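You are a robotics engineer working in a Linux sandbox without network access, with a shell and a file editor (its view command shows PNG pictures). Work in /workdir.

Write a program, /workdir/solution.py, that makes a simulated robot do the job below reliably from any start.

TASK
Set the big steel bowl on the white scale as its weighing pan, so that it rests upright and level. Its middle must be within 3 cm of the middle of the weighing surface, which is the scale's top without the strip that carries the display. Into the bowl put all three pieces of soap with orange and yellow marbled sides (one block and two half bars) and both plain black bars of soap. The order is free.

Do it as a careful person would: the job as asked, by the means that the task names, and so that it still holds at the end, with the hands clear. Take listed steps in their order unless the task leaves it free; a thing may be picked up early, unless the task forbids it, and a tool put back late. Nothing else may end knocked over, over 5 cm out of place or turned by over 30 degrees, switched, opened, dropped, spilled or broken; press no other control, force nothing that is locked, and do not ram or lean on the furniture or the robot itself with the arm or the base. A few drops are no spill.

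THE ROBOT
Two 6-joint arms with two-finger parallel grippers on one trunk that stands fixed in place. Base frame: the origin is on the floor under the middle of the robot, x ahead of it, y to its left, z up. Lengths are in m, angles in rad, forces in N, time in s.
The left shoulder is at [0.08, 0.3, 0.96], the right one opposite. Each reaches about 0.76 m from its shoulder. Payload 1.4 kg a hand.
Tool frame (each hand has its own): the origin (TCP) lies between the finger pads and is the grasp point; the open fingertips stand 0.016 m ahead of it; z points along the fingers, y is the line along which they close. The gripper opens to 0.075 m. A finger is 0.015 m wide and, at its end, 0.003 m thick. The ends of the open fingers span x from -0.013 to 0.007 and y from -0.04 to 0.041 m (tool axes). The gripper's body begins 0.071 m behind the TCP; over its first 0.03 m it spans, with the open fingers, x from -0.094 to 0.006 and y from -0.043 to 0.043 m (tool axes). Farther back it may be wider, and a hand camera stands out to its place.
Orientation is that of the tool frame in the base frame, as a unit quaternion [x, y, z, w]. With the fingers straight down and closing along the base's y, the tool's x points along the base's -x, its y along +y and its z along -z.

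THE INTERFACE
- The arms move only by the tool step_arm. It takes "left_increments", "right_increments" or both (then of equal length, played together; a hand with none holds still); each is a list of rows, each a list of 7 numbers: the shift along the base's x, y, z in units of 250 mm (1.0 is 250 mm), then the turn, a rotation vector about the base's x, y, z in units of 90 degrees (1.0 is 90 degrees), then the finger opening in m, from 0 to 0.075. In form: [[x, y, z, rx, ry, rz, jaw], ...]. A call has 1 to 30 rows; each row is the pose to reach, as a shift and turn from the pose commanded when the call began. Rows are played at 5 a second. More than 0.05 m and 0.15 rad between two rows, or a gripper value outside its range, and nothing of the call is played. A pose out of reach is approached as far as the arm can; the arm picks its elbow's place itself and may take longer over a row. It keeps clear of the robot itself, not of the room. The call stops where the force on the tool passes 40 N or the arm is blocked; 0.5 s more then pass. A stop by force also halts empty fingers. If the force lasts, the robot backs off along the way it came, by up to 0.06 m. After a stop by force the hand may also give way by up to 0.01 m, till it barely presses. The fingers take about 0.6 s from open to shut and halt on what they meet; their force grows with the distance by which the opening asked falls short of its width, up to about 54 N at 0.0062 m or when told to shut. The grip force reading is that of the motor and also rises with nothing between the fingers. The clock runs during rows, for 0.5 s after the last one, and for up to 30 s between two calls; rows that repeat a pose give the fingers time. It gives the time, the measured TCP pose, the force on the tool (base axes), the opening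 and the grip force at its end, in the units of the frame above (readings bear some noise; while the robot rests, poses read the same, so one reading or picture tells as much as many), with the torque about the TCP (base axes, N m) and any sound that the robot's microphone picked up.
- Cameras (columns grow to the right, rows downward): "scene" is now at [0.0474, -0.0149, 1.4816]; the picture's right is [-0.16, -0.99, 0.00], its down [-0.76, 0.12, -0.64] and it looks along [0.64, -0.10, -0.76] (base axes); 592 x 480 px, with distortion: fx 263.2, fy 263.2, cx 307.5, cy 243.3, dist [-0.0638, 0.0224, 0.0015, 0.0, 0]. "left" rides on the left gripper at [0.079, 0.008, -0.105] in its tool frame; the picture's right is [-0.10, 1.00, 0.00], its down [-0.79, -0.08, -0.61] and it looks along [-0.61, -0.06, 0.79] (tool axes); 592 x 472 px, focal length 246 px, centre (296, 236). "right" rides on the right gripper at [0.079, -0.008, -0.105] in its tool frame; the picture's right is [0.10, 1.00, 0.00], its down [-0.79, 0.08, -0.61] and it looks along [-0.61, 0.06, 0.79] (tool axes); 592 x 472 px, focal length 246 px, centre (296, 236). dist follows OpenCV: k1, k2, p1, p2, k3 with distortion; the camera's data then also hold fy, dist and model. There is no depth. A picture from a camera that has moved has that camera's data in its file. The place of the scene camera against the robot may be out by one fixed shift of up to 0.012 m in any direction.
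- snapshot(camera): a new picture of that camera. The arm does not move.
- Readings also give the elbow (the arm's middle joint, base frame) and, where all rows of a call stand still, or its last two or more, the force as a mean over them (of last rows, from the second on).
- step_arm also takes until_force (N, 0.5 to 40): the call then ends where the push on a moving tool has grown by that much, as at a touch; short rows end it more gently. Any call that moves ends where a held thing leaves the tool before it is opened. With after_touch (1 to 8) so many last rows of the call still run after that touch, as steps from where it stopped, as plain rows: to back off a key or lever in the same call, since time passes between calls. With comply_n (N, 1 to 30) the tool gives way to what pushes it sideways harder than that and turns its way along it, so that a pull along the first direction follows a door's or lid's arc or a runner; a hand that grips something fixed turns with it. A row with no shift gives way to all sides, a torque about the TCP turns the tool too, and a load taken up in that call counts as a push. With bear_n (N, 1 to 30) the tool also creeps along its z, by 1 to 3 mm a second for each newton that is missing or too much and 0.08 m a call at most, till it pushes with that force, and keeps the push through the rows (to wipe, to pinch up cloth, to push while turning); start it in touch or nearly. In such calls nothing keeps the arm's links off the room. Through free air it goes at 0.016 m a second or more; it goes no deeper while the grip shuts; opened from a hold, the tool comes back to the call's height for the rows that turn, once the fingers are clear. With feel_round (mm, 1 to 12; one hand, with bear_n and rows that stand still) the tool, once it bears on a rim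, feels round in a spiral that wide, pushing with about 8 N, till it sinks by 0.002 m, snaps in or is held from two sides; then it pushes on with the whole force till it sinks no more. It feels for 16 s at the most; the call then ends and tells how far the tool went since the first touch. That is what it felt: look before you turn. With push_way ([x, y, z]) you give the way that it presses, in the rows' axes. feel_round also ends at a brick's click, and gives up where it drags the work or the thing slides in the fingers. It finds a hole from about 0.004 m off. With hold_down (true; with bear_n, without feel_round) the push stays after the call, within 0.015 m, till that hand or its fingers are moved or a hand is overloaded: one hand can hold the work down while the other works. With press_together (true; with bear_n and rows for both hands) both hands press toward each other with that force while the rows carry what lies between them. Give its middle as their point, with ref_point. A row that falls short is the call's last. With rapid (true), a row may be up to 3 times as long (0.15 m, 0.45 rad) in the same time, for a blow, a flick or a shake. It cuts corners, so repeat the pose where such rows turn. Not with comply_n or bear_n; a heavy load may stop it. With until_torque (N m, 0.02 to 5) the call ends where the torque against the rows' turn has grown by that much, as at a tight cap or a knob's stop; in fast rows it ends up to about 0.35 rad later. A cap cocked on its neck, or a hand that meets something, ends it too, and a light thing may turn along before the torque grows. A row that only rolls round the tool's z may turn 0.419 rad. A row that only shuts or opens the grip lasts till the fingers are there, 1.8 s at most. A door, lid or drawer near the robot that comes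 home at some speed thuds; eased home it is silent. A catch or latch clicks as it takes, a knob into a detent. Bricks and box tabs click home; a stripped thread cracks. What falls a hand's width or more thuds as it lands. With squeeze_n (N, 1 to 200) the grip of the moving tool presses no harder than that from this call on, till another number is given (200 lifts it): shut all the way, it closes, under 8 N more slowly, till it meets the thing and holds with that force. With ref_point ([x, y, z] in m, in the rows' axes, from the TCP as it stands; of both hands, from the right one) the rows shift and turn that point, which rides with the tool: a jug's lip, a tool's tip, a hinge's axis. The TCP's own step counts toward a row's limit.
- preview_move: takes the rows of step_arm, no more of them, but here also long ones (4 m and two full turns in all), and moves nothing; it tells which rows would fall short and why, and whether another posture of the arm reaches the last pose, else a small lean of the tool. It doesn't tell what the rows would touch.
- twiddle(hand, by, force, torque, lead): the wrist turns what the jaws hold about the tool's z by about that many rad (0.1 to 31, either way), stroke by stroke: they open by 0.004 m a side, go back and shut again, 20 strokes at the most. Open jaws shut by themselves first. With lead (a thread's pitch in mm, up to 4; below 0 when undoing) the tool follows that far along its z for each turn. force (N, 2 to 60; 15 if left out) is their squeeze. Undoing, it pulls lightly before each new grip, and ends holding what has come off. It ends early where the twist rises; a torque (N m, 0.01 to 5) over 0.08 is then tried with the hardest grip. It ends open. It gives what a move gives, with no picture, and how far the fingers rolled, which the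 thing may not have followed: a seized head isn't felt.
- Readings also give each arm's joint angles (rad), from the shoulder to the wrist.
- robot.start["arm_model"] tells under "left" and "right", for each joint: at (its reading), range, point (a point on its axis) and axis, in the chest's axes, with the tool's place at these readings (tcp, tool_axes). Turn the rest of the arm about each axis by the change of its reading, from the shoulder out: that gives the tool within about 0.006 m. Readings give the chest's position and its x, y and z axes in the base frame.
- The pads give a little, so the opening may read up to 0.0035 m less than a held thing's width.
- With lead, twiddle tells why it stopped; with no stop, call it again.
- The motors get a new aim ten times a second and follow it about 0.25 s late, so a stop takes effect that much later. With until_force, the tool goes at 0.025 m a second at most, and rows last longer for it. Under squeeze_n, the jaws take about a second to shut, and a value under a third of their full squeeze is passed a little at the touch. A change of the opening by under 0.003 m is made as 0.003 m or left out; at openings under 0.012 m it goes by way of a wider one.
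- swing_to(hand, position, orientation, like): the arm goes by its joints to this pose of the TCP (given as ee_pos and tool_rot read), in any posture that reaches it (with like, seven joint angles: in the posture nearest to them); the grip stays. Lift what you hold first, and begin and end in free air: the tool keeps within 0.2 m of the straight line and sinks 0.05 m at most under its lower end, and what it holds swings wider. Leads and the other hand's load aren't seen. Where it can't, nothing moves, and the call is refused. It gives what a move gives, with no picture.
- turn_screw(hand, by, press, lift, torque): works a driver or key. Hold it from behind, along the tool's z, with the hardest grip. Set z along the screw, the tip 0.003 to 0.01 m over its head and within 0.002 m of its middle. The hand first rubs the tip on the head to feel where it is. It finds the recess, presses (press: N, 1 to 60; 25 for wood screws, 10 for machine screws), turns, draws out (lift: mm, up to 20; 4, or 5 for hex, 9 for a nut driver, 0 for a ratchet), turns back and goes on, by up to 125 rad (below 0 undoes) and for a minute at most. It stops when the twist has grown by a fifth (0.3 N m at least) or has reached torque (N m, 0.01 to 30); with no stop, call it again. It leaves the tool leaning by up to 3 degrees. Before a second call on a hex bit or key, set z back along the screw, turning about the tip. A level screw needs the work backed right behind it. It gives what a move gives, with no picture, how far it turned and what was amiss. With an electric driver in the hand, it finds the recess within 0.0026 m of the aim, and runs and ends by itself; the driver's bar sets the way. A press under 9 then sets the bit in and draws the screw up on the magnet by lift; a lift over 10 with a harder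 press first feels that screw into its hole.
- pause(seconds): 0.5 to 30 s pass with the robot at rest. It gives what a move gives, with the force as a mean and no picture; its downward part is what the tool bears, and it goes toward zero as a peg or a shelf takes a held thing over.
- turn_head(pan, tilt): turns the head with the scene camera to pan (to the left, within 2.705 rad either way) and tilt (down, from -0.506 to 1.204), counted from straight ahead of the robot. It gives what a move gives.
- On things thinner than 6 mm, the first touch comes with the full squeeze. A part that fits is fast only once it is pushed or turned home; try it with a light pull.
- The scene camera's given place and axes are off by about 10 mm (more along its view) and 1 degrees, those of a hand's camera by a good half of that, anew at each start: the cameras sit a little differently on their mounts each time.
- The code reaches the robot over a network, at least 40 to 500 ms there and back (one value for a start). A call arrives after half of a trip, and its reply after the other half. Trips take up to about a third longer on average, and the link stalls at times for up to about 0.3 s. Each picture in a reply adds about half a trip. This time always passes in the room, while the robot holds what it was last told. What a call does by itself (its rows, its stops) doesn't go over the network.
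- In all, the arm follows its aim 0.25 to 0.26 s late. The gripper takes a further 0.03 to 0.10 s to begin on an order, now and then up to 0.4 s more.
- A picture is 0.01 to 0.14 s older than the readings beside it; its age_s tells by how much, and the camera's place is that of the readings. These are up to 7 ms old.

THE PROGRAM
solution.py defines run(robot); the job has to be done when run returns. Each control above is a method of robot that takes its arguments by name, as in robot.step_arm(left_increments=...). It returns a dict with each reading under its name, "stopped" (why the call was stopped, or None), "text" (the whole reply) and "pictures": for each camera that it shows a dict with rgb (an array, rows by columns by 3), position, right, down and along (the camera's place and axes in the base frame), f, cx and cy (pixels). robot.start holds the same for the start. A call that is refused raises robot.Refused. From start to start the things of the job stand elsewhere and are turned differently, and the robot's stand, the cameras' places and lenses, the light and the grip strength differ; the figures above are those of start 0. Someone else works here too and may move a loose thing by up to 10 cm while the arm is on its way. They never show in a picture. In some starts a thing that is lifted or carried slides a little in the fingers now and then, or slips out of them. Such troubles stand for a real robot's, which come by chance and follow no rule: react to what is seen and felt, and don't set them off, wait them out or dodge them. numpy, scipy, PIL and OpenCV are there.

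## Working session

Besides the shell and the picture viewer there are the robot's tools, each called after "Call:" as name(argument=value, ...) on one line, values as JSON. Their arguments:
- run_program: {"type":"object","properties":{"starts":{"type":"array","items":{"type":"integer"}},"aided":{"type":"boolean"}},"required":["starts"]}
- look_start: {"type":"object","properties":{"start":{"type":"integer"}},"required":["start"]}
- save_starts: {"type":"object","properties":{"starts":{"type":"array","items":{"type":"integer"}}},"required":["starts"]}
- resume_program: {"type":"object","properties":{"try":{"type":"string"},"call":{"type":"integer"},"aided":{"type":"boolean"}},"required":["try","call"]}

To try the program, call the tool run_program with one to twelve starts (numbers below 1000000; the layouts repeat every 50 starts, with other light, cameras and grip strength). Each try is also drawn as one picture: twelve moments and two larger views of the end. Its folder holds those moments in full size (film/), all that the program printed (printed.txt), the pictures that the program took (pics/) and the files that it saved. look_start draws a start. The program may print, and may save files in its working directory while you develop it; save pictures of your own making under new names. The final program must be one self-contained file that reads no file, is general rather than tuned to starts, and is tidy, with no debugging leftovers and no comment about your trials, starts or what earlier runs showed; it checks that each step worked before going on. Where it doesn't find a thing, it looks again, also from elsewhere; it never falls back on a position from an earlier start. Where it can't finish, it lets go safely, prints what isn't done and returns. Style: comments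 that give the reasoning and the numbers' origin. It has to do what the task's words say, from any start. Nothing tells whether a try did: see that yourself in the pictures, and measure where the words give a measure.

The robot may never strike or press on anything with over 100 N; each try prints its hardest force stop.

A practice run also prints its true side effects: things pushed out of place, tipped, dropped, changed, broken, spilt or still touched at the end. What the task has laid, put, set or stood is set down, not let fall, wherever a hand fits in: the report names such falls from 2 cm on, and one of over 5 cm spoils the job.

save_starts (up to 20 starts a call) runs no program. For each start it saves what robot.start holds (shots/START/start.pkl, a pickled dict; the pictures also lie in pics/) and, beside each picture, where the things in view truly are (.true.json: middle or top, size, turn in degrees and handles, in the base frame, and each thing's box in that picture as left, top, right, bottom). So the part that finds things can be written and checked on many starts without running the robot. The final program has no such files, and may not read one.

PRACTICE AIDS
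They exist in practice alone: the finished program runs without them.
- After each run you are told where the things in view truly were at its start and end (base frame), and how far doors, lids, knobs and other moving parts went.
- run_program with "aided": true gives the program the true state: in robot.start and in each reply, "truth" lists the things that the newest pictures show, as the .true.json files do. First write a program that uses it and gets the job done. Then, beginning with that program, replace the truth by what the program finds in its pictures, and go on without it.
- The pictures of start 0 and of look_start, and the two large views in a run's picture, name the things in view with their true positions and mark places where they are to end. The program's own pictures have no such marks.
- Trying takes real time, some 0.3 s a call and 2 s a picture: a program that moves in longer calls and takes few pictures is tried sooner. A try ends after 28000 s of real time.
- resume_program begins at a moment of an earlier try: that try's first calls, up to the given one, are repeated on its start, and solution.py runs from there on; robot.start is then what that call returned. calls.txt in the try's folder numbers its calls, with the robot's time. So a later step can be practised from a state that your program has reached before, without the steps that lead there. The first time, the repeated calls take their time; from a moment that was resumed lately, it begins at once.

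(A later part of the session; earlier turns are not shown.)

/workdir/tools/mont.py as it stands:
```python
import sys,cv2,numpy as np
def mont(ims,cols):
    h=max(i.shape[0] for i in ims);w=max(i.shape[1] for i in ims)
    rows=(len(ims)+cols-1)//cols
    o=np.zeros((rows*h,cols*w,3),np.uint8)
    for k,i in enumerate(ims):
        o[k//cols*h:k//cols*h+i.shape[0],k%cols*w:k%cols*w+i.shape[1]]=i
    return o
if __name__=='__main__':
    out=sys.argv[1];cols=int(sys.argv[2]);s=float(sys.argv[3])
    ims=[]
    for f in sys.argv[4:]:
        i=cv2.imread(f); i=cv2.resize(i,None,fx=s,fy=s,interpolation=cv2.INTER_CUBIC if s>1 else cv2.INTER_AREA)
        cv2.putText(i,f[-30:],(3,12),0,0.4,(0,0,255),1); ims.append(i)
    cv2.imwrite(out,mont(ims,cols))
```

View /workdir/view/m0.png

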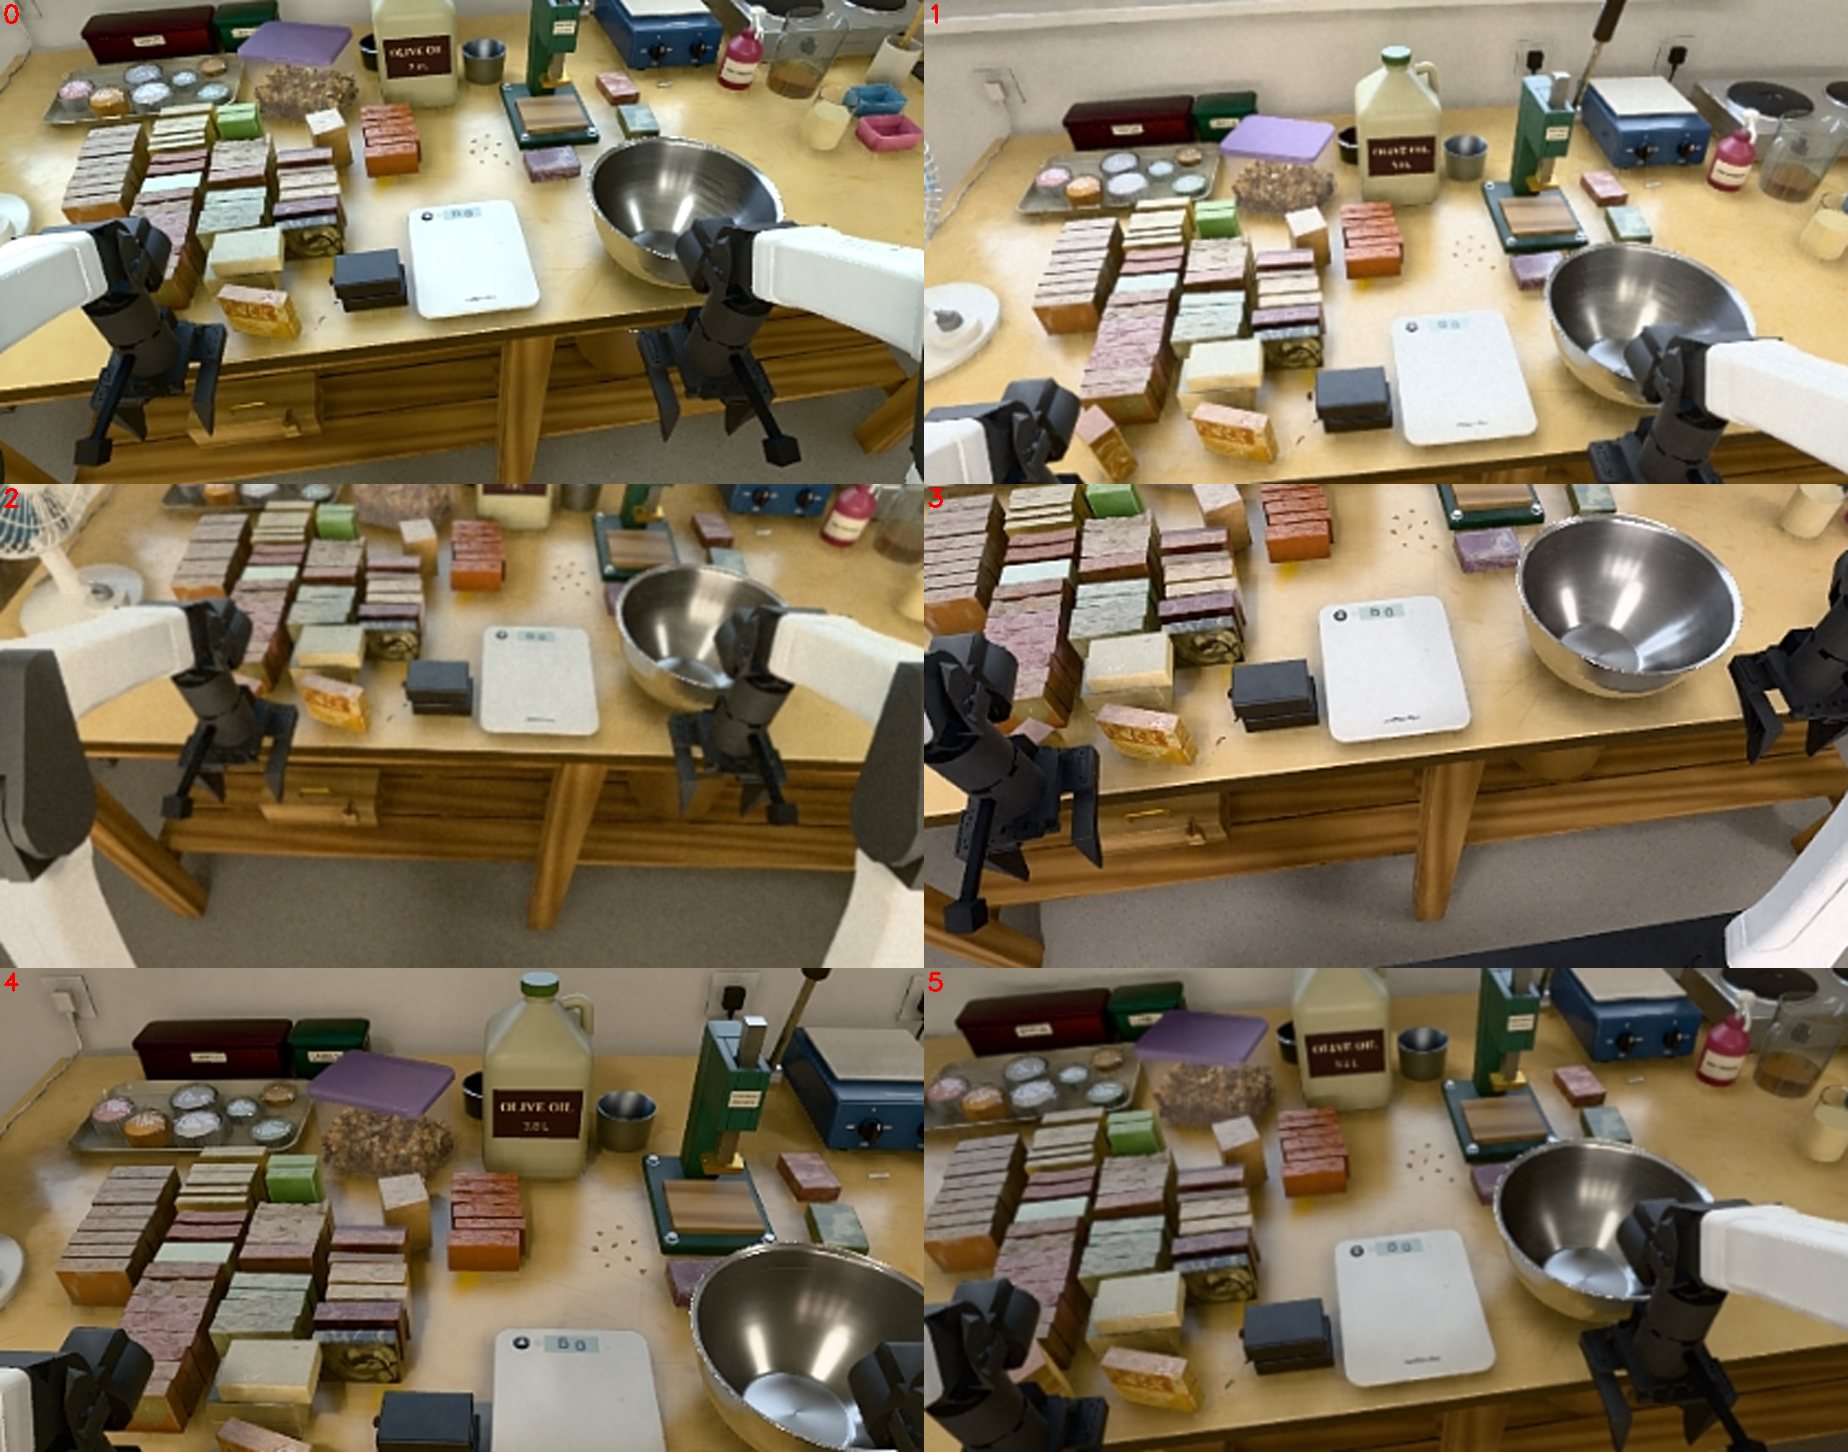

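```bash
cd /workdir; python3 - <<'E'
import json,pickle,numpy as np
for s in range(40):
    T={}
    for c in ('scene','left','right'):
        for o in json.load(open(f'shots/{s}/pics/000_{c}.true.json'))['things']:
            T[(o['name'],tuple(o.get('centre',o.get('top'))))]=o
    pan=[o for o in T.values() if 'pan' in o['name']][0]
    p=np.array(pan['top'])
    out=[f"{s:2d} pan {p} {pan['yaw']}"]
    for o in sorted(T.values(),key=lambda o:(o['name'],o.get('centre',[0,0,0])[2])):
        if any(k in o['name'] for k in('bowl','marb','tar')): out.append(f"{o['name'][:3]}{o['name'][-6:-4]} {np.round(np.array(o['centre'])[:2]-p[:2],3)} {o['yaw']:.0f}")
    print(' | '.join(out))
E
```

```text
 0 pan [ 0.612 -0.08   0.878] 90.0 | marap [-0.073  0.436] 81 | marlf [-0.067  0.289] -90 | marlf [-0.066  0.29 ] -90 | steg  [-0.016 -0.288] 3 | tarap [-0.026  0.141] -90 | tarap [-0.022  0.147] -90
 1 pan [ 0.562 -0.13   0.878] 90.0 | marap [-0.073  0.442] -71 | marlf [-0.067  0.289] -90 | marlf [-0.066  0.29 ] -90 | steg  [ 0.009 -0.236] 92 | tarap [-0.026  0.141] -90 | tarap [-0.022  0.147] -90
 2 pan [ 0.612 -0.08   0.878] 90.0 | marap [-0.084  0.403] -43 | marlf [-0.067  0.289] -90 | marlf [-0.066  0.29 ] -90 | steg  [ 0.028 -0.23 ] -90 | tarap [-0.026  0.141] -90 | tarap [-0.022  0.147] -90
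 3 pan [ 0.512 -0.08   0.878] 90.0 | marap [-0.086  0.396] -158 | marlf [-0.067  0.289] -90 | marlf [-0.066  0.29 ] -90 | steg  [ 0.005 -0.275] -8 | tarap [-0.026  0.141] -90 | tarap [-0.022  0.147] -90
 4 pan [ 0.512 -0.08   0.878] 90.0 | marap [-0.075  0.519] -118 | marlf [-0.067  0.289] -90 | marlf [-0.066  0.29 ] -90 | steg  [ 0.028 -0.23 ] -90 | tarap [-0.026  0.141] -90 | tarap [-0.022  0.147] -90
 5 pan [ 0.512 -0.08   0.878] 90.0 | marap [-0.059  0.407] 93 | marlf [-0.067  0.289] -90 | marlf [-0.066  0.29 ] -90 | steg  [ 0.028 -0.23 ] -90 | tarap [-0.026  0.141] -90 | tarap [-0.022  0.147] -90
 6 pan [0.562 0.02  0.878] 90.0 | marap [-0.068  0.422] 173 | marlf [-0.067  0.289] -90 | marlf [-0.066  0.29 ] -90 | steg  [ 0.013 -0.276] 0 | tarap [-0.026  0.141] -90 | tarap [-0.022  0.147] -90
 7 pan [ 0.512 -0.03   0.878] 90.0 | marap [-0.086  0.429] -121 | marlf [-0.067  0.289] -90 | marlf [-0.066  0.29 ] -90 | steg  [ 0.022 -0.239] -89 | tarap [-0.026  0.141] -90 | tarap [-0.022  0.147] -90
 8 pan [ 0.512 -0.08   0.878] 90.0 | marap [-0.088  0.4  ] -151 | marlf [-0.067  0.289] -90 | marlf [-0.066  0.29 ] -90 | steg  [ 0.035 -0.353] 89 | tarap [-0.026  0.141] -90 | tarap [-0.022  0.147] -90
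 9 pan [ 0.562 -0.08   0.878] 90.0 | marap [-0.063  0.392] 40 | marlf [-0.067  0.289] -90 | marlf [-0.066  0.29 ] -90 | steg  [ 0.021 -0.302] 92 | tarap [-0.026  0.141] -90 | tarap [-0.022  0.147] -90
10 pan [ 0.612 -0.13   0.878] 90.0 | marap [-0.067  0.458] -137 | marlf [-0.067  0.289] -90 | marlf [-0.066  0.29 ] -90 | steg  [ 0.068 -0.367] -86 | tarap [-0.026  0.141] -90 | tarap [-0.022  0.147] -90
11 pan [ 0.562 -0.08   0.878] 90.0 | marap [-0.066  0.394] -82 | marlf [-0.067  0.289] -90 | marlf [-0.066  0.29 ] -90 | steg  [-0.003 -0.259] 12 | tarap [-0.026  0.141] -90 | tarap [-0.022  0.147] -90
12 pan [ 0.562 -0.03   0.878] 90.0 | marap [-0.08   0.432] 48 | marlf [-0.067  0.289] -90 | marlf [-0.066  0.29 ] -90 | steg  [ 0.029 -0.242] 88 | tarap [-0.026  0.141] -90 | tarap [-0.022  0.147] -90
13 pan [ 0.562 -0.08   0.878] 90.0 | marap [-0.086  0.389] 133 | marlf [-0.067  0.289] -90 | marlf [-0.066  0.29 ] -90 | steg  [ 0.    -0.242] -175 | tarap [-0.026  0.141] -90 | tarap [-0.022  0.147] -90
14 pan [ 0.512 -0.03   0.878] 90.0 | marap [-0.074  0.442] -83 | marlf [-0.067  0.289] -90 | marlf [-0.066  0.29 ] -90 | steg  [ 0.011 -0.346] -9 | tarap [-0.026  0.141] -90 | tarap [-0.022  0.147] -90
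15 pan [ 0.612 -0.03   0.878] 90.0 | marap [-0.086  0.421] -126 | marlf [-0.067  0.289] -90 | marlf [-0.066  0.29 ] -90 | steg  [ 0.005 -0.359] -167 | tarap [-0.026  0.141] -90 | tarap [-0.022  0.147] -90
16 pan [ 0.512 -0.08   0.878] 90.0 | marap [-0.087  0.381] 103 | marlf [-0.067  0.289] -90 | marlf [-0.066  0.29 ] -90 | steg  [ 0.002 -0.271] 110 | tarap [-0.026  0.141] -90 | tarap [-0.022  0.147] -90
17 pan [ 0.612 -0.08   0.878] 90.0 | marap [-0.078  0.384] 164 | marlf [-0.067  0.289] -90 | marlf [-0.066  0.29 ] -90 | steg  [ 0.028 -0.23 ] -90 | tarap [-0.026  0.141] -90 | tarap [-0.022  0.147] -90
18 pan [ 0.562 -0.08   0.878] 90.0 | marap [-0.07   0.449] 178 | marlf [-0.067  0.289] -90 | marlf [-0.066  0.29 ] -90 | steg  [ 0.006 -0.299] -88 | tarap [-0.026  0.141] -90 | tarap [-0.022  0.147] -90
19 pan [ 0.562 -0.03   0.878] 90.0 | marap [-0.076  0.44 ] 66 | marlf [-0.067  0.289] -90 | marlf [-0.066  0.29 ] -90 | steg  [ 0.028 -0.23 ] -90 | tarap [-0.026  0.141] -90 | tarap [-0.022  0.147] -90
20 pan [ 0.612 -0.13   0.878] 90.0 | marap [-0.072  0.438] 50 | marlf [-0.067  0.289] -90 | marlf [-0.066  0.29 ] -90 | steg  [ 0.005 -0.313] -167 | tarap [-0.026  0.141] -90 | tarap [-0.022  0.147] -90
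21 pan [ 0.562 -0.13   0.878] 90.0 | marap [-0.067  0.412] -42 | marlf [-0.067  0.289] -90 | marlf [-0.066  0.29 ] -90 | steg  [ 0.024 -0.244] 0 | tarap [-0.026  0.141] -90 | tarap [-0.022  0.147] -90
22 pan [ 0.562 -0.08   0.878] 90.0 | marap [-0.087  0.442] -113 | marlf [-0.067  0.289] -90 | marlf [-0.066  0.29 ] -90 | steg  [ 0.031 -0.298] -1 | tarap [-0.026  0.141] -90 | tarap [-0.022  0.147] -90
23 pan [ 0.562 -0.08   0.878] 90.0 | marap [-0.073  0.454] -83 | marlf [-0.067  0.289] -90 | marlf [-0.066  0.29 ] -90 | steg  [ 0.016 -0.245] 2 | tarap [-0.026  0.141] -90 | tarap [-0.022  0.147] -90
24 pan [ 0.612 -0.08   0.878] 90.0 | marap [-0.065  0.448] 101 | marlf [-0.067  0.289] -90 | marlf [-0.066  0.29 ] -90 | steg  [ 0.007 -0.232] -2 | tarap [-0.026  0.141] -90 | tarap [-0.022  0.147] -90
25 pan [ 0.512 -0.08   0.878] 90.0 | marap [-0.076  0.396] 135 | marlf [-0.067  0.289] -90 | marlf [-0.066  0.29 ] -90 | steg  [ 0.016 -0.328] -171 | tarap [-0.026  0.141] -90 | tarap [-0.022  0.147] -90
26 pan [ 0.612 -0.03   0.878] 90.0 | marap [-0.066  0.398] 145 | marlf [-0.067  0.289] -90 | marlf [-0.066  0.29 ] -90 | steg  [ 0.028 -0.23 ] -90 | tarap [-0.026  0.141] -90 | tarap [-0.022  0.147] -90
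27 pan [ 0.562 -0.08   0.878] 90.0 | marap [-0.075  0.416] -80 | marlf [-0.067  0.289] -90 | marlf [-0.066  0.29 ] -90 | steg  [ 0.028 -0.23 ] -90 | tarap [-0.026  0.141] -90 | tarap [-0.022  0.147] -90
28 pan [ 0.562 -0.03   0.878] 90.0 | marap [-0.069  0.458] -83 | marlf [-0.067  0.289] -90 | marlf [-0.066  0.29 ] -90 | steg  [ 0.03  -0.304] -92 | tarap [-0.026  0.141] -90 | tarap [-0.022  0.147] -90
29 pan [ 0.562 -0.13   0.878] 90.0 | marap [-0.074  0.404] -53 | marlf [-0.067  0.289] -90 | marlf [-0.066  0.29 ] -90 | steg  [ 0.014 -0.306] 173 | tarap [-0.026  0.141] -90 | tarap [-0.022  0.147] -90
30 pan [ 0.562 -0.13   0.878] 90.0 | marap [-0.072  0.464] 180 | marlf [-0.067  0.289] -90 | marlf [-0.066  0.29 ] -90 | steg  [ 0.028 -0.23 ] -90 | tarap [-0.026  0.141] -90 | tarap [-0.022  0.147] -90
31 pan [ 0.512 -0.13   0.878] 90.0 | marap [-0.081  0.391] -147 | marlf [-0.067  0.289] -90 | marlf [-0.066  0.29 ] -90 | steg  [ 0.002 -0.248] -86 | tarap [-0.026  0.141] -90 | tarap [-0.022  0.147] -90
32 pan [ 0.562 -0.08   0.878] 90.0 | marap [-0.073  0.384] -17 | marlf [-0.067  0.289] -90 | marlf [-0.066  0.29 ] -90 | steg  [ 0.028 -0.241] 89 | tarap [-0.026  0.141] -90 | tarap [-0.022  0.147] -90
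33 pan [ 0.562 -0.08   0.878] 90.0 | marap [-0.081  0.446] 114 | marlf [-0.067  0.289] -90 | marlf [-0.066  0.29 ] -90 | steg  [ 0.017 -0.279] -10 | tarap [-0.026  0.141] -90 | tarap [-0.022  0.147] -90
34 pan [ 0.612 -0.13   0.878] 90.0 | marap [-0.074  0.444] -138 | marlf [-0.067  0.289] -90 | marlf [-0.066  0.29 ] -90 | steg  [ 0.029 -0.264] -89 | tarap [-0.026  0.141] -90 | tarap [-0.022  0.147] -90
35 pan [ 0.612 -0.08   0.878] 90.0 | marap [-0.074  0.408] 95 | marlf [-0.067  0.289] -90 | marlf [-0.066  0.29 ] -90 | steg  [ 0.002 -0.307] 92 | tarap [-0.026  0.141] -90 | tarap [-0.022  0.147] -90
36 pan [ 0.562 -0.13   0.878] 90.0 | marap [-0.063  0.458] 17 | marlf [-0.067  0.289] -90 | marlf [-0.066  0.29 ] -90 | steg  [ 0.011 -0.326] -173 | tarap [-0.026  0.141] -90 | tarap [-0.022  0.147] -90
37 pan [ 0.612 -0.08   0.878] 90.0 | marap [-0.088  0.417] -47 | marlf [-0.067  0.289] -90 | marlf [-0.066  0.29 ] -90 | steg  [-0.013 -0.27 ] 175 | tarap [-0.026  0.141] -90 | tarap [-0.022  0.147] -90
38 pan [ 0.562 -0.03   0.878] 90.0 | marap [-0.087  0.425] 97 | marlf [-0.067  0.289] -90 | marlf [-0.066  0.29 ] -90 | steg  [ 0.014 -0.286] 4 | tarap [-0.026  0.141] -90 | tarap [-0.022  0.147] -90
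39 pan [ 0.612 -0.08   0.878] 90.0 | marap [-0.059  0.459] -162 | marlf [-0.067  0.289] -90 | marlf [-0.066  0.29 ] -90 | steg  [-0.011 -0.301] 0 | tarap [-0.026  0.141] -90 | tarap [-0.022  0.147] -90
```

View /workdir/view/m12.png

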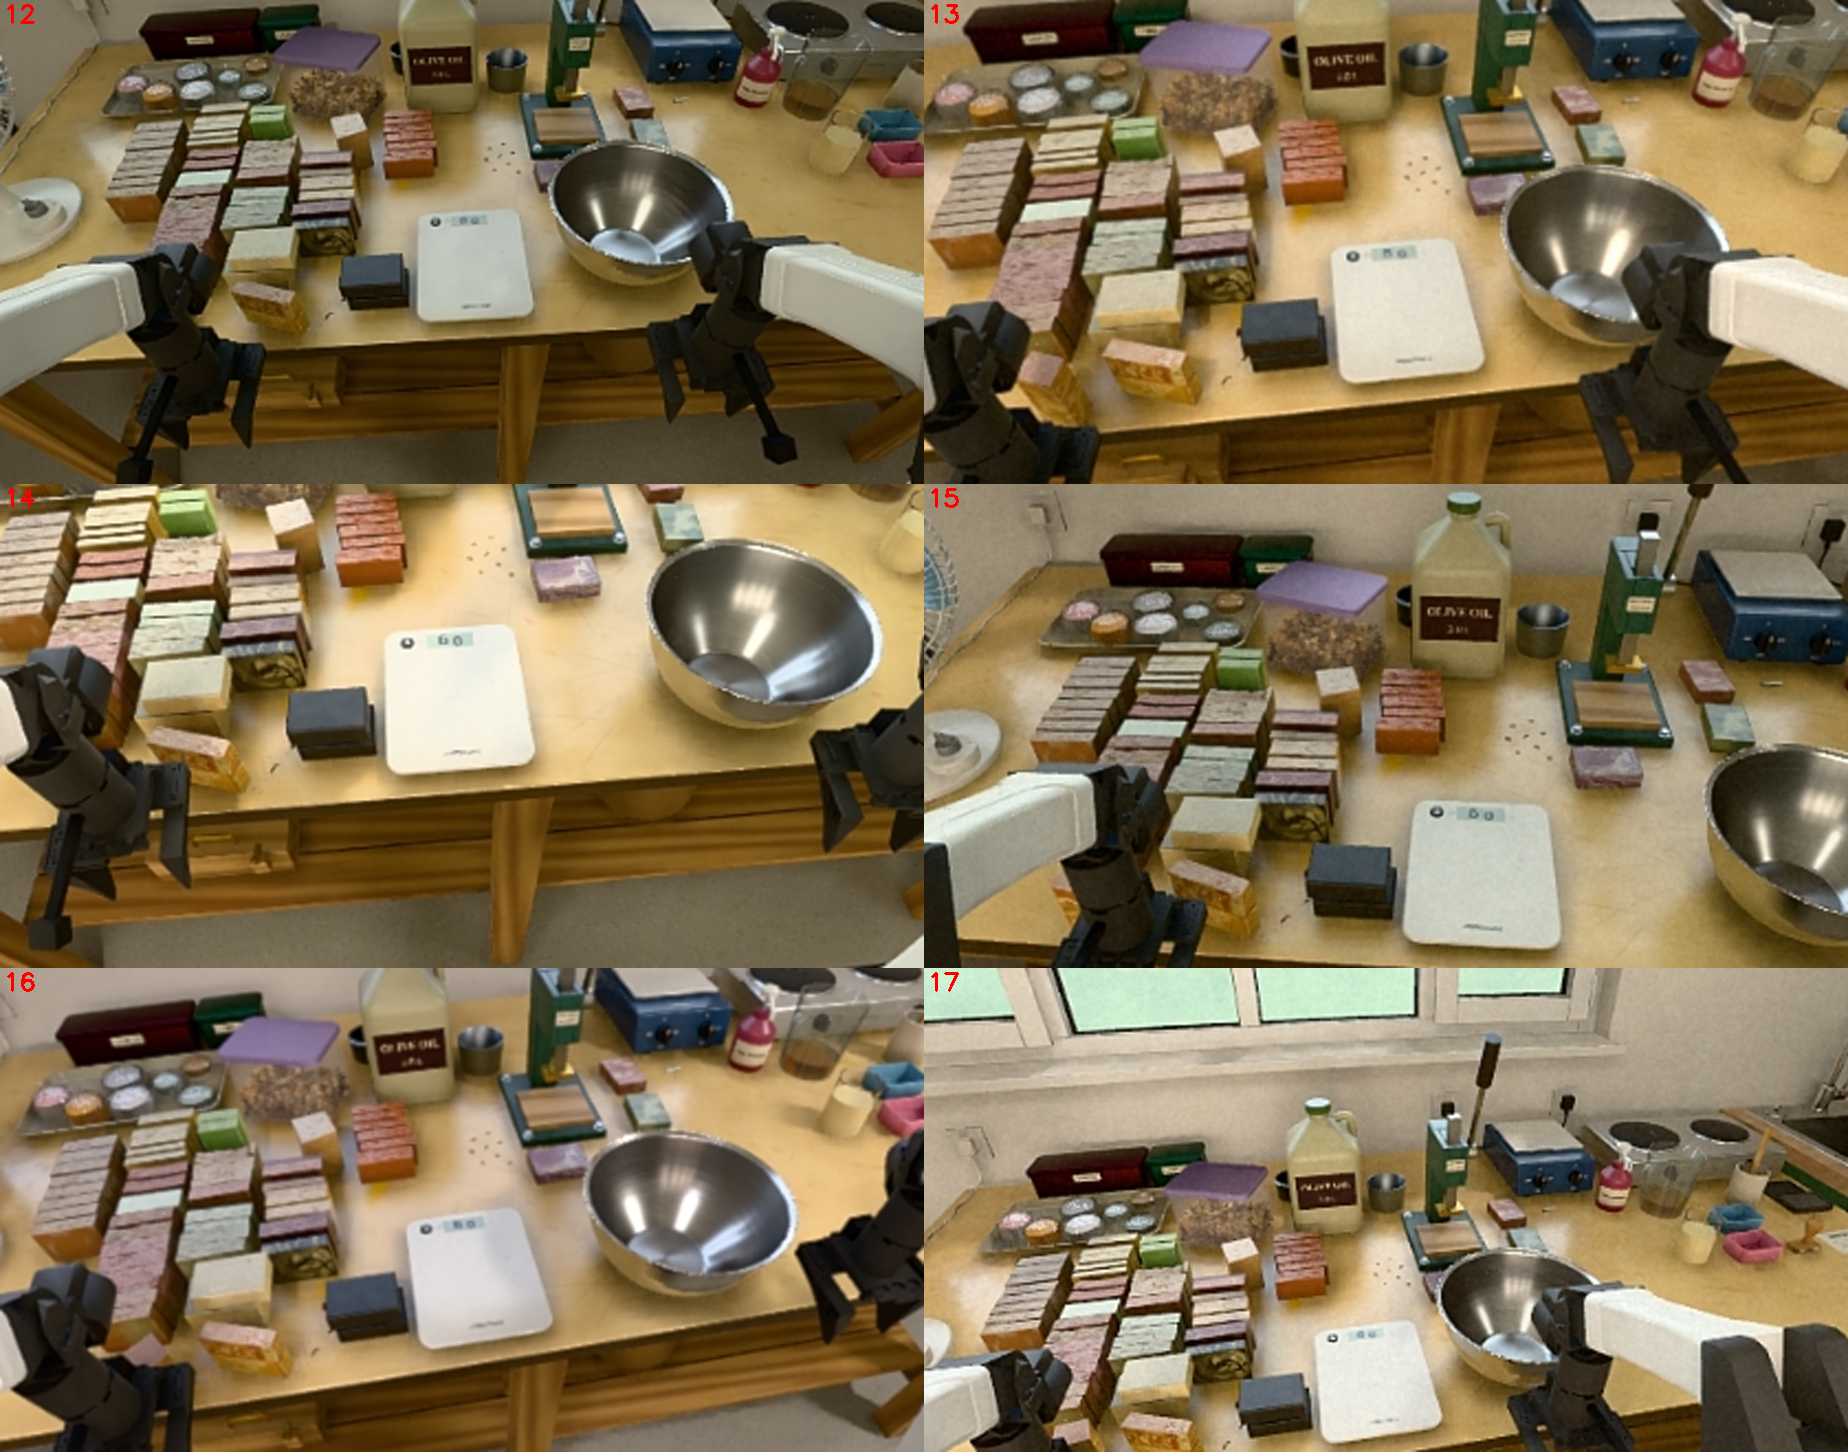

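Call:
look_start(start=3)

```text
time: 0.0
left_ee_pos: [0.3053, 0.2999, 0.8847]
left_tool_rot: [0.0, 1.0, -0.004, -0.001]
left_ft_force: [-1.2, 0.3, -0.2]
left_wrist_torque: [0.01, 0.0, -0.02]
left_gripper_width: 0.075
left_grasp_force: 0.1
left_joint angles: [-0.003, 0.14, 0.0, 2.065, 0.939, 1.562, -0.003]
left_elbow: [0.117, 0.3001, 1.2211]
right_ee_pos: [0.3321, -0.5251, 0.8866]
right_tool_rot: [0.004, 1.0, -0.003, 0.002]
right_ft_force: [0.2, -0.4, -0.2]
right_wrist_torque: [-0.02, 0.0, -0.01]
right_gripper_width: 0.075
right_grasp_force: 0.1
right_joint angles: [-0.618, 0.485, 0.0, 1.592, 1.058, 1.574, -0.609]
right_elbow: [0.1771, -0.3832, 1.1929]
chest position: [-0.0, 0.0, 0.9601]
chest axes: [[1.0, 0.0, 0.0], [0.0, 1.0, 0.0], [0.0, 0.0, 1.0]]
head pan, tilt: [-0.15, 1.059]
pictures: runs/003_start3/pics/000_scene.png, runs/003_start3/pics/000_right.png, runs/003_start3/pics/000_left.png
```

```bash
cd /workdir; cat > tools/kin.py <<'E'
import numpy as np, pickle
from scipy.spatial.transform import Rotation as Rot
def rv(v): return Rot.from_rotvec(v).as_matrix()
class Kin:
    def __init__(s,m,chest=(0,0,0.96)):
        k=[0,1,3,4,5,6]
        s.q0=np.array(m['at'])[k]; s.lim=np.array(m['range'])[k]
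        s.pt=np.array(m['point'])[k]+chest; s.ax=np.array(m['axis'])[k]; s.ax/=np.linalg.norm(s.ax,axis=1)[:,None]
        s.p0=np.array(m['tcp'])+chest; s.R0=Rot.from_matrix(np.array(m['tool_axes']).T).as_matrix()
    def fk(s,q):
        R=np.eye(3);t=np.zeros(3);P=[];A=[]
        for i in range(6):
            P.append(R@s.pt[i]+t);A.append(R@s.ax[i])
            Ri=rv(s.ax[i]*(q[i]-s.q0[i])); t=t+R@(s.pt[i]-Ri@s.pt[i]); R=R@Ri
        return R@s.p0+t,R@s.R0,np.array(P),np.array(A)
    def ik(s,p,R,q=None,it=60):
        q=s.q0.copy() if q is None else q.copy()
        for _ in range(it):
            pc,Rc,P,A=s.fk(q)
            e=np.r_[p-pc,0.2*Rot.from_matrix(R@Rc.T).as_rotvec()]
            if np.linalg.norm(e)<1e-4:break
            J=np.r_[np.cross(A,pc-P).T,0.2*A.T]
            d=J.T@np.linalg.solve(J@J.T+1e-4*np.eye(6),e)
            q=np.clip(q+d*min(1,0.4/np.abs(d).max()),s.lim[:,0],s.lim[:,1])
        return q,np.linalg.norm(e)
E
python3 - <<'E'
import sys;sys.path.insert(0,'tools')
from kin import *
np.set_printoptions(precision=4,suppress=True)
for st in (0,3,8):
  d=pickle.load(open(f'shots/{st}/start.pkl','rb'))
  for h in ('left','right'):
    k=Kin(d['arm_model'][h])
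    p,R,P,A=k.fk(np.array([0,0,np.pi/2,0,np.pi/2,0]))
    print(h,p,'\n',R,'\n',P,'\n',A) if st==0 else print(h,p,R.ravel())
E
cat > solution.py <<'E'
import numpy as np, pickle
from scipy.spatial.transform import Rotation as Rot
def rv(v): return Rot.from_rotvec(v).as_matrix()
DOWN=np.diag([-1.,1,-1])
def run(robot):
    s=robot.start
    print([k for k in s]); print([k for k in dir(robot) if not k.startswith('_')])
    cmd={h:[np.array(s[h+'_ee_pos']),Rot.from_quat(s[h+'_tool_rot']).as_matrix()] for h in('left','right')}
    log=[s]
    def go(**t):
        n=1
        for h,(p,R) in t.items():
            n=max(n,np.linalg.norm(p-cmd[h][0])/0.04,Rot.from_matrix(R@cmd[h][1].T).magnitude()/0.12)
        n=int(np.ceil(n));a={}
        for h,(p,R) in t.items():
            d=(np.array(p)-cmd[h][0])/0.25;r=Rot.from_matrix(R@cmd[h][1].T).as_rotvec()/(np.pi/2)
            a[h+'_increments']=[list(d*k/n)+list(r*k/n)+[0.075] for k in range(1,n+1)]
            cmd[h]=[np.array(p),R]
        r=robot.step_arm(**a); print(t,'\n',r['text'],list(r['pictures']),list(r)); log.append(r); return r
    def snap(c):
        r=robot.snapshot(camera=c);log.append(r);return r
    go(left=([0.30,0.3,1.08],DOWN),right=([0.30,-0.3,1.08],DOWN))
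    go(left=([0.25,0.5,1.08],DOWN),right=([0.25,-0.5,1.08],DOWN))
    r=robot.turn_head(pan=0.0,tilt=0.9);print(r['text'],list(r['pictures']));log.append(r)
    r=snap('scene');print(r['text'])
    T=lambda t,y=0:rv([0,0,y])@rv([0,-t,0])@DOWN
    go(left=([0.40,0.3,1.05],T(0.1)),right=([0.40,-0.3,1.1],T(0.2)));snap('left');snap('right')
    go(left=([0.43,0.3,0.99],T(0.2)),right=([0.45,-0.3,1.06],T(0.2)));snap('left');snap('right')
    go(left=([0.43,0.2,0.97],T(0.2)));snap('left')
    go(left=([0.45,0.08,0.97],T(0.3,-0.3)));snap('left')
    go(left=([0.38,0.05,1.08],T(1.0,-0.5)));snap('scene')
    pickle.dump(log,open('log.pkl','wb'))
E
```

```text
left [0.5653 0.3    1.24  ] 
 [[-0.0001  0.0001  1.    ]
 [ 0.      1.     -0.0001]
 [-1.      0.     -0.0001]] 
 [[0.06   0.3    0.9191]
 [0.08   0.3    0.96  ]
 [0.08   0.2999 1.224 ]
 [0.325  0.2999 1.284 ]
 [0.399  0.3    1.3236]
 [0.4343 0.3    1.284 ]] 
 [[ 0.      0.     -1.    ]
 [ 0.0001  1.      0.    ]
 [ 0.0001  1.     -0.    ]
 [ 0.0001  1.     -0.    ]
 [ 0.0001 -0.      1.    ]
 [-1.      0.0001  0.0001]]
right [ 0.5653 -0.2999  1.2399] 
 [[-0.0002 -0.      1.    ]
 [-0.0001  1.      0.    ]
 [-1.     -0.0001 -0.0002]] 
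 [[ 0.06   -0.3     0.9191]
 [ 0.08   -0.2999  0.96  ]
 [ 0.08   -0.3     1.2239]
 [ 0.325  -0.2999  1.284 ]
 [ 0.399  -0.3     1.3235]
 [ 0.4343 -0.3     1.2839]] 
 [[ 0.      0.      1.    ]
 [-0.      1.      0.    ]
 [-0.      1.     -0.    ]
 [-0.      1.      0.    ]
 [-0.0002 -0.     -1.    ]
 [ 1.      0.     -0.0002]]
left [0.5653 0.2999 1.2399] [-0.0001  0.0001  1.     -0.0001  1.     -0.0001 -1.     -0.0001 -0.0001]
right [ 0.5653 -0.2999  1.24  ] [ 0.  0.  1. -0.  1. -0. -1. -0.  0.]
left [0.5653 0.3    1.24  ] [ 0.     -0.0001  1.     -0.      1.      0.0001 -1.     -0.      0.    ]
right [ 0.5653 -0.3     1.24  ] [ 0.  0.  1.  0.  1. -0. -1.  0.  0.]
```

Call:
run_program(starts=[3], aided=true)

```text
start 3: the program ran to its end; ended at 16 s after 16 calls; force stops 0; side effects: none; picture: runs/004_start3/film.png
truly, at the start (base frame, m): steel mixing bowl middle [0.517, -0.355, 0.922], turned -8.0 degrees; kitchen scale pan top [0.512, -0.08, 0.878], turned 90.0 degrees; marbled soap half bar middle [0.446, 0.21, 0.916], turned -90.0 degrees; marbled soap half bar middle [0.445, 0.209, 0.879], turned -90.0 degrees; marbled soap bar middle [0.426, 0.316, 0.904], turned -158.0 degrees; tar soap bar middle [0.49, 0.067, 0.9], turned -90.0 degrees; tar soap bar middle [0.486, 0.061, 0.873], turned -90.0 degrees; clay soap bar middle [0.508, 0.364, 0.893], turned -90.0 degrees; plain soap bar middle [0.527, 0.241, 0.873], turned -90.0 degrees; plain soap bar middle [0.527, 0.24, 0.9], turned -90.0 degrees; clay soap bar middle [0.53, 0.364, 0.893], turned -90.0 degrees; plain soap bar middle [0.529, 0.223, 0.929], turned -90.0 degrees; rose soap bar middle [0.552, 0.365, 0.893], turned -90.0 degrees; rose soap bar middle [0.572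, 0.364, 0.892], turned -90.0 degrees; sage soap bar middle [0.595, 0.26, 0.893], turned -90.0 degrees; rose soap bar middle [0.595, 0.364, 0.892], turned -90.0 degrees
truly, at the end (base frame, m): steel mixing bowl middle [0.509, -0.341, 0.922], turned -37.0 degrees; kitchen scale pan top [0.512, -0.08, 0.878], turned 90.0 degrees; marbled soap half bar middle [0.443, 0.103, 0.89], turned -81.0 degrees; marbled soap half bar middle [0.41, 0.128, 0.871], turned -99.0 degrees; tar soap bar middle [0.503, 0.055, 0.9], turned -96.0 degrees; tar soap bar middle [0.486, 0.061, 0.873], turned -90.0 degrees; kitchen scale middle [0.53, -0.08, 0.869], turned 90.0 degrees; soap crumb middle [0.52, 0.125, 0.861], turned -82.0 degrees; plain soap bar middle [0.529, 0.223, 0.929], turned -90.0 degrees; charcoal soap bar middle [0.579, 0.149, 0.893], turned -90.0 degrees; kitchen scale tare button middle [0.616, -0.025, 0.879], slid to -0.0 (shut 0.0, open 0.002); plain soap bar middle [0.527, 0.24, 0.9], turned -90.0 degrees; plum soap bar middle [0.615, 0.152, 0.894], turned -90.0 degrees; fresh lavender soap bar middle [0.725, -0.25, 0.872], turned -86.0 degrees; plain soap bar middle [0.527, 0.241, 0.873], turned -90.0 degrees; butter soap bar middle [0.644, 0.146, 0.894], turned -90.0 degrees
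truly, parts that move: kitchen scale tare button slides from 0 (shut) to 2 (open) mm: -0 at the start, -0 to -0 on the way, -0 at the end
s: [0.567, 0.705, 0.0, 1.07, 1.08, 1.663, 0.253]
left_elbow: [0.2209, 0.197, 1.161]
right_ee_pos: [0.4661, -0.3078, 1.0134]
right_tool_rot: [0.0, 0.995, 0.002, 0.104]
right_ft_force: [-5.2, 0.8, -1.5]
right_wrist_torque: [0.03, 0.02, 0.08]
right_gripper_width: 0.075
right_grasp_force: 0.0
right_joint angles: [-0.019, 0.548, 0.0, 0.972, 1.414, 1.564, -0.019]
right_elbow: [0.218, -0.303, 1.1849]
left joints allow a turn about the tool's z of: [2.269, -1.745]
chest position: [-0.0, 0.0, 0.9601]
chest axes: [[1.0, 0.0, 0.0], [0.0, 1.0, 0.0], [0.0, 0.0, 1.0]]
head pan, tilt: [0.0, 0.901] [] ['stopped', 'text', 'time', 'left_ee_pos', 'left_tool_rot', 'left_ft_force', 'left_wrist_torque', 'left_gripper_width', 'left_grasp_force', 'left_joint angles', 'left_elbow', 'right_ee_pos', 'right_tool_rot', 'right_ft_force', 'right_wrist_torque', 'right_gripper_width', 'right_grasp_force', 'right_joint angles', 'right_elbow', "left joints allow a turn about the tool's z of", 'chest position', 'chest axes', 'head pan, tilt', 'truth', 'pictures']
{'left': ([0.38, 0.05, 1.08], array([[-0.47415988,  0.47942554,  0.73846026],
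       [ 0.25903472,  0.87758256, -0.40342268],
       [-0.84147098,  0.        , -0.54030231]]))} 
 time: 15.2
left_ee_pos: [0.3906, 0.0158, 1.0321]
left_tool_rot: [0.217, 0.852, -0.121, 0.462]
left_ft_force: [4.9, -3.1, 2.6]
left_wrist_torque: [-0.01, 0.1, -0.07]
left_gripper_width: 0.075
left_grasp_force: 0.0
left_joint angles: [0.782, -0.035, 0.0, 1.937, 0.264, 1.801, 0.159]
left_elbow: [0.0683, 0.2919, 1.2239]
right_ee_pos: [0.4661, -0.3077, 1.0134]
right_tool_rot: [0.0, 0.995, 0.001, 0.104]
right_ft_force: [-4.1, -0.7, -1.1]
right_wrist_torque: [0.04, 0.05, 0.06]
right_gripper_width: 0.075
right_grasp_force: 0.0
right_joint angles: [-0.019, 0.548, 0.0, 0.97, 1.414, 1.564, -0.019]
right_elbow: [0.218, -0.303, 1.1849]
left joints allow a turn about the tool's z of: [2.269, -1.92]
chest position: [-0.0, 0.0, 0.9601]
chest axes: [[1.0, 0.0, 0.0], [0.0, 1.0, 0.0], [0.0, 0.0, 1.0]]
head pan, tilt: [0.0, 0.901] [] ['stopped', 'text', 'time', 'left_ee_pos', 'left_tool_rot', 'left_ft_force', 'left_wrist_torque', 'left_gripper_width', 'left_grasp_force', 'left_joint angles', 'left_elbow', 'right_ee_pos', 'right_tool_rot', 'right_ft_force', 'right_wrist_torque', 'right_gripper_width', 'right_grasp_force', 'right_joint angles', 'right_elbow', "left joints allow a turn about the tool's z of", 'chest position', 'chest axes', 'head pan, tilt', 'truth', 'pictures']
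```

```bash
cd /workdir; R=runs/004_start3; ls $R $R/pics $R/film; cat $R/calls.txt | cut -c1-200; grep -v "^ *\[\|elbow\|chest\|torque" $R/printed.txt | cut -c1-220 | head -70
```

```text
runs/004_start3:
calls.txt
film
film.png
log.pkl
pics
printed.txt
solution.py

runs/004_start3/film:
00_0s.png
01_0s.png
02_5s.png
03_5s.png
04_5s.png
05_5s.png
06_11s.png
07_11s.png
08_15s.png
09_15s.png
10_16s.png
11_16s.png

runs/004_start3/pics:
000_left.json
000_left.png
000_right.json
000_right.png
000_scene.json
000_scene.png
005_scene.json
005_scene.png
007_left.json
007_left.png
008_right.json
008_right.png
010_left.json
010_left.png
011_right.json
011_right.png
014_left.json
014_left.png
016_left.json
016_left.png
018_scene.json
018_scene.png
1 2.0 s step_arm
2 3.7 s step_arm
3 5.0 s turn_head
4 5.2 s snapshot
5 7.5 s step_arm
6 7.8 s snapshot
7 8.1 s snapshot
8 9.2 s step_arm
9 9.4 s snapshot
10 9.6 s snapshot
11 11.0 s step_arm
12 11.2 s snapshot
13 12.8 s step_arm
14 12.9 s snapshot
15 15.2 s step_arm
16 15.4 s snapshot
{'left': ([0.3, 0.3, 1.08], array([[-1.,  0.,  0.],
 time: 2.0
left_ee_pos: [0.3007, 0.3004, 1.0326]
left_tool_rot: [-0.001, 1.0, -0.003, 0.001]
left_ft_force: [-1.3, -0.2, -2.5]
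left_gripper_width: 0.075
left_grasp_force: 0.1
left_joint angles: [-0.005, 0.065, 0.0, 1.55, 1.525, 1.566, -0.002]
left hand out of reach, approached as far as the arm can: row 7 (row 7: joint 4 at its end (1 is at the shoulder); short by 0.022 m and 0.0 rad)
right_ee_pos: [0.3068, -0.3516, 1.0299]
right_tool_rot: [0.001, 1.0, 0.002, -0.004]
right_ft_force: [1.4, -0.4, -1.5]
right_gripper_width: 0.075
right_grasp_force: 0.2
right_joint angles: [-0.178, 0.113, 0.0, 1.508, 1.531, 1.569, -0.175]
right hand out of reach, approached as far as the arm can: row 7 (row 7: joint 4 at its end (1 is at the shoulder); short by 0.032 m and 0.0 rad)
left joints allow a turn about the tool's z of: [1.92, -1.92]
right joints allow a turn about the tool's z of: [2.269, -1.92]
{'left': ([0.25, 0.5, 1.08], array([[-1.,  0.,  0.],
 time: 3.7
left_ee_pos: [0.2603, 0.4655, 1.033]
left_tool_rot: [-0.002, 1.0, 0.003, 0.001]
left_ft_force: [-4.0, -3.3, -4.1]
left_gripper_width: 0.075
left_grasp_force: 0.0
left_joint angles: [-0.593, 0.103, 0.0, 1.504, 1.529, 1.574, -0.59]
right_ee_pos: [0.2648, -0.5063, 1.0304]
right_tool_rot: [0.004, 1.0, -0.006, 0.0]
right_ft_force: [-2.3, 3.2, -2.2]
right_gripper_width: 0.075
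right_grasp_force: 0.1
right_joint angles: [-0.688, 0.209, 0.0, 1.393, 1.532, 1.58, -0.679]
right hand out of reach, approached as far as the arm can: row 5 (row 5: joint 4 at its end (1 is at the shoulder); short by 0.012 m and 0.0 rad)
left joints allow a turn about the tool's z of: [1.396, -0.175]
right joints allow a turn about the tool's z of: [0.524, -1.396]
time: 5.0
left_ee_pos: [0.2602, 0.4659, 1.033]
left_tool_rot: [-0.002, 1.0, 0.003, 0.001]
left_ft_force: [-2.2, -2.0, -2.1]
left_gripper_width: 0.075
left_grasp_force: 0.0
left_joint angles: [-0.595, 0.103, 0.0, 1.504, 1.529, 1.574, -0.59]
right_ee_pos: [0.2649, -0.5063, 1.0304]
right_tool_rot: [0.004, 1.0, -0.006, 0.001]
right_ft_force: [-1.6, 2.5, -1.8]
right_gripper_width: 0.075
right_grasp_force: 0.1
right_joint angles: [-0.688, 0.209, 0.0, 1.391, 1.532, 1.58, -0.679]
head pan, tilt: [0.0, 0.901] []
taken
{'left': ([0.4, 0.3, 1.05], array([[-0.99500417,  0.        ,  0.09983342],
 time: 7.5
left_ee_pos: [0.4073, 0.2655, 1.0046]
left_tool_rot: [0.003, 0.999, -0.006, 0.05]
left_ft_force: [-5.2, 0.4, -2.6]
left_gripper_width: 0.075
left_grasp_force: 0.0
left_joint angles: [0.087, 0.391, 0.0, 1.246, 1.407, 1.567, 0.08]
right_ee_pos: [0.4171, -0.3067, 1.0531]
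right_tool_rot: [-0.001, 0.994, 0.001, 0.107]
right_ft_force: [-9.3, 0.7, -6.5]
right_gripper_width: 0.075
right_grasp_force: 0.0
right_joint angles: [-0.019, 0.361, 0.0, 1.082, 1.484, 1.564, -0.021]
left joints allow a turn about the tool's z of: [2.269, -1.92]
right joints allow a turn about the tool's z of: [2.094, -2.094]
{'left': ([0.43, 0.3, 0.99], array([[-0.98006658,  0.        ,  0.19866933],
 time: 9.2
left_ee_pos: [0.433, 0.2648, 0.9645]
left_tool_rot: [-0.003, 0.995, 0.0, 0.103]
```

View /workdir/runs/004_start3/film.png

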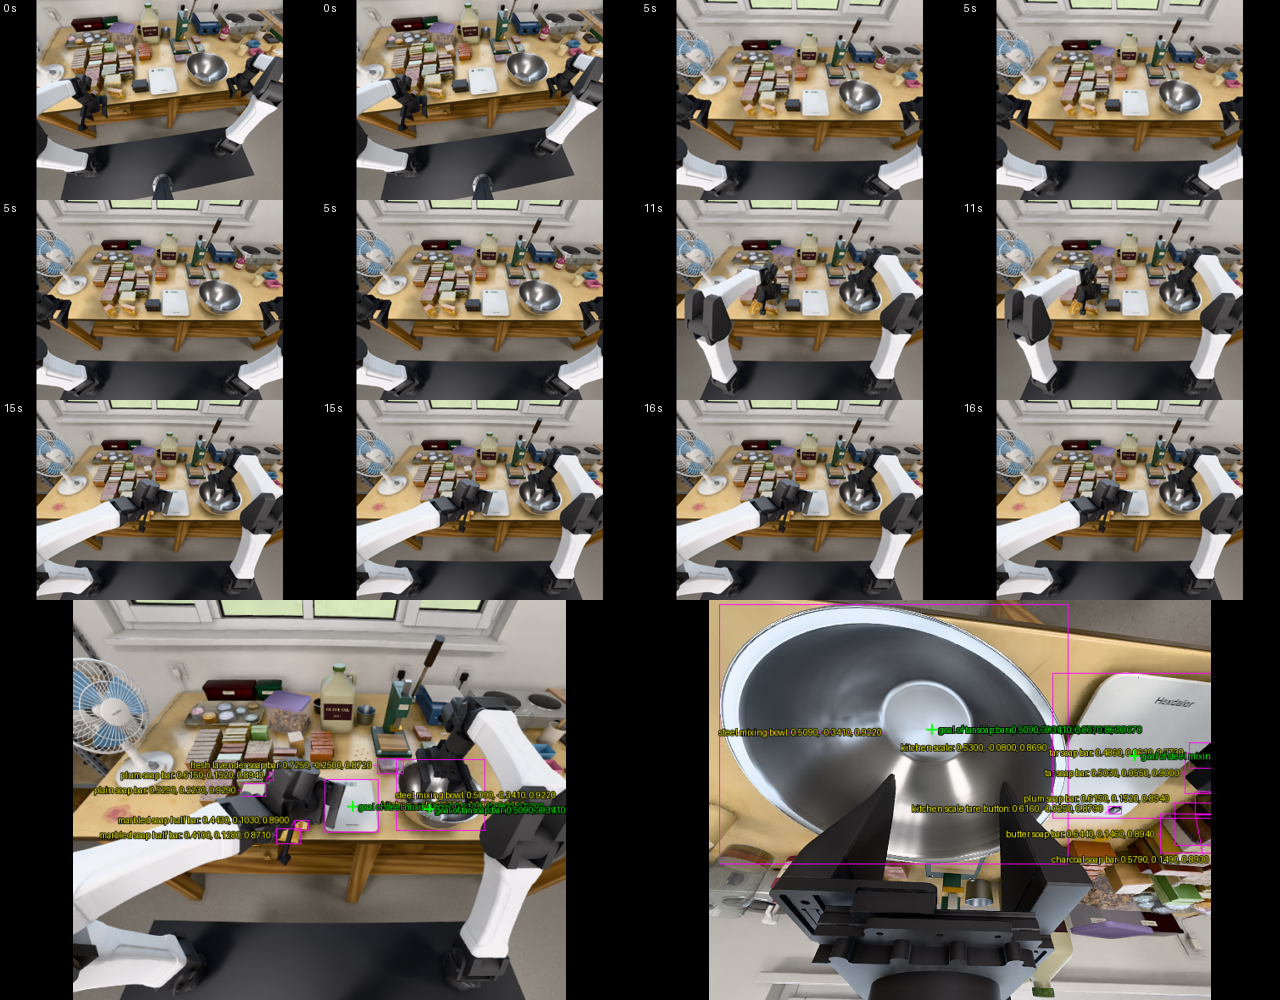

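```bash
cd /workdir; R=runs/004_start3/pics; python3 tools/mont.py view/a.png 3 1.0 $R/005_scene.png $R/007_left.png $R/008_right.png $R/010_left.png $R/014_left.png $R/016_left.png; python3 - <<'E'
import cv2
i=cv2.imread('/workdir/runs/004_start3/pics/005_scene.png')[150:310,130:330]
cv2.imwrite('/workdir/view/b.png',cv2.resize(i,None,fx=6,fy=6,interpolation=cv2.INTER_CUBIC))
E
```

```text
(no output)
```

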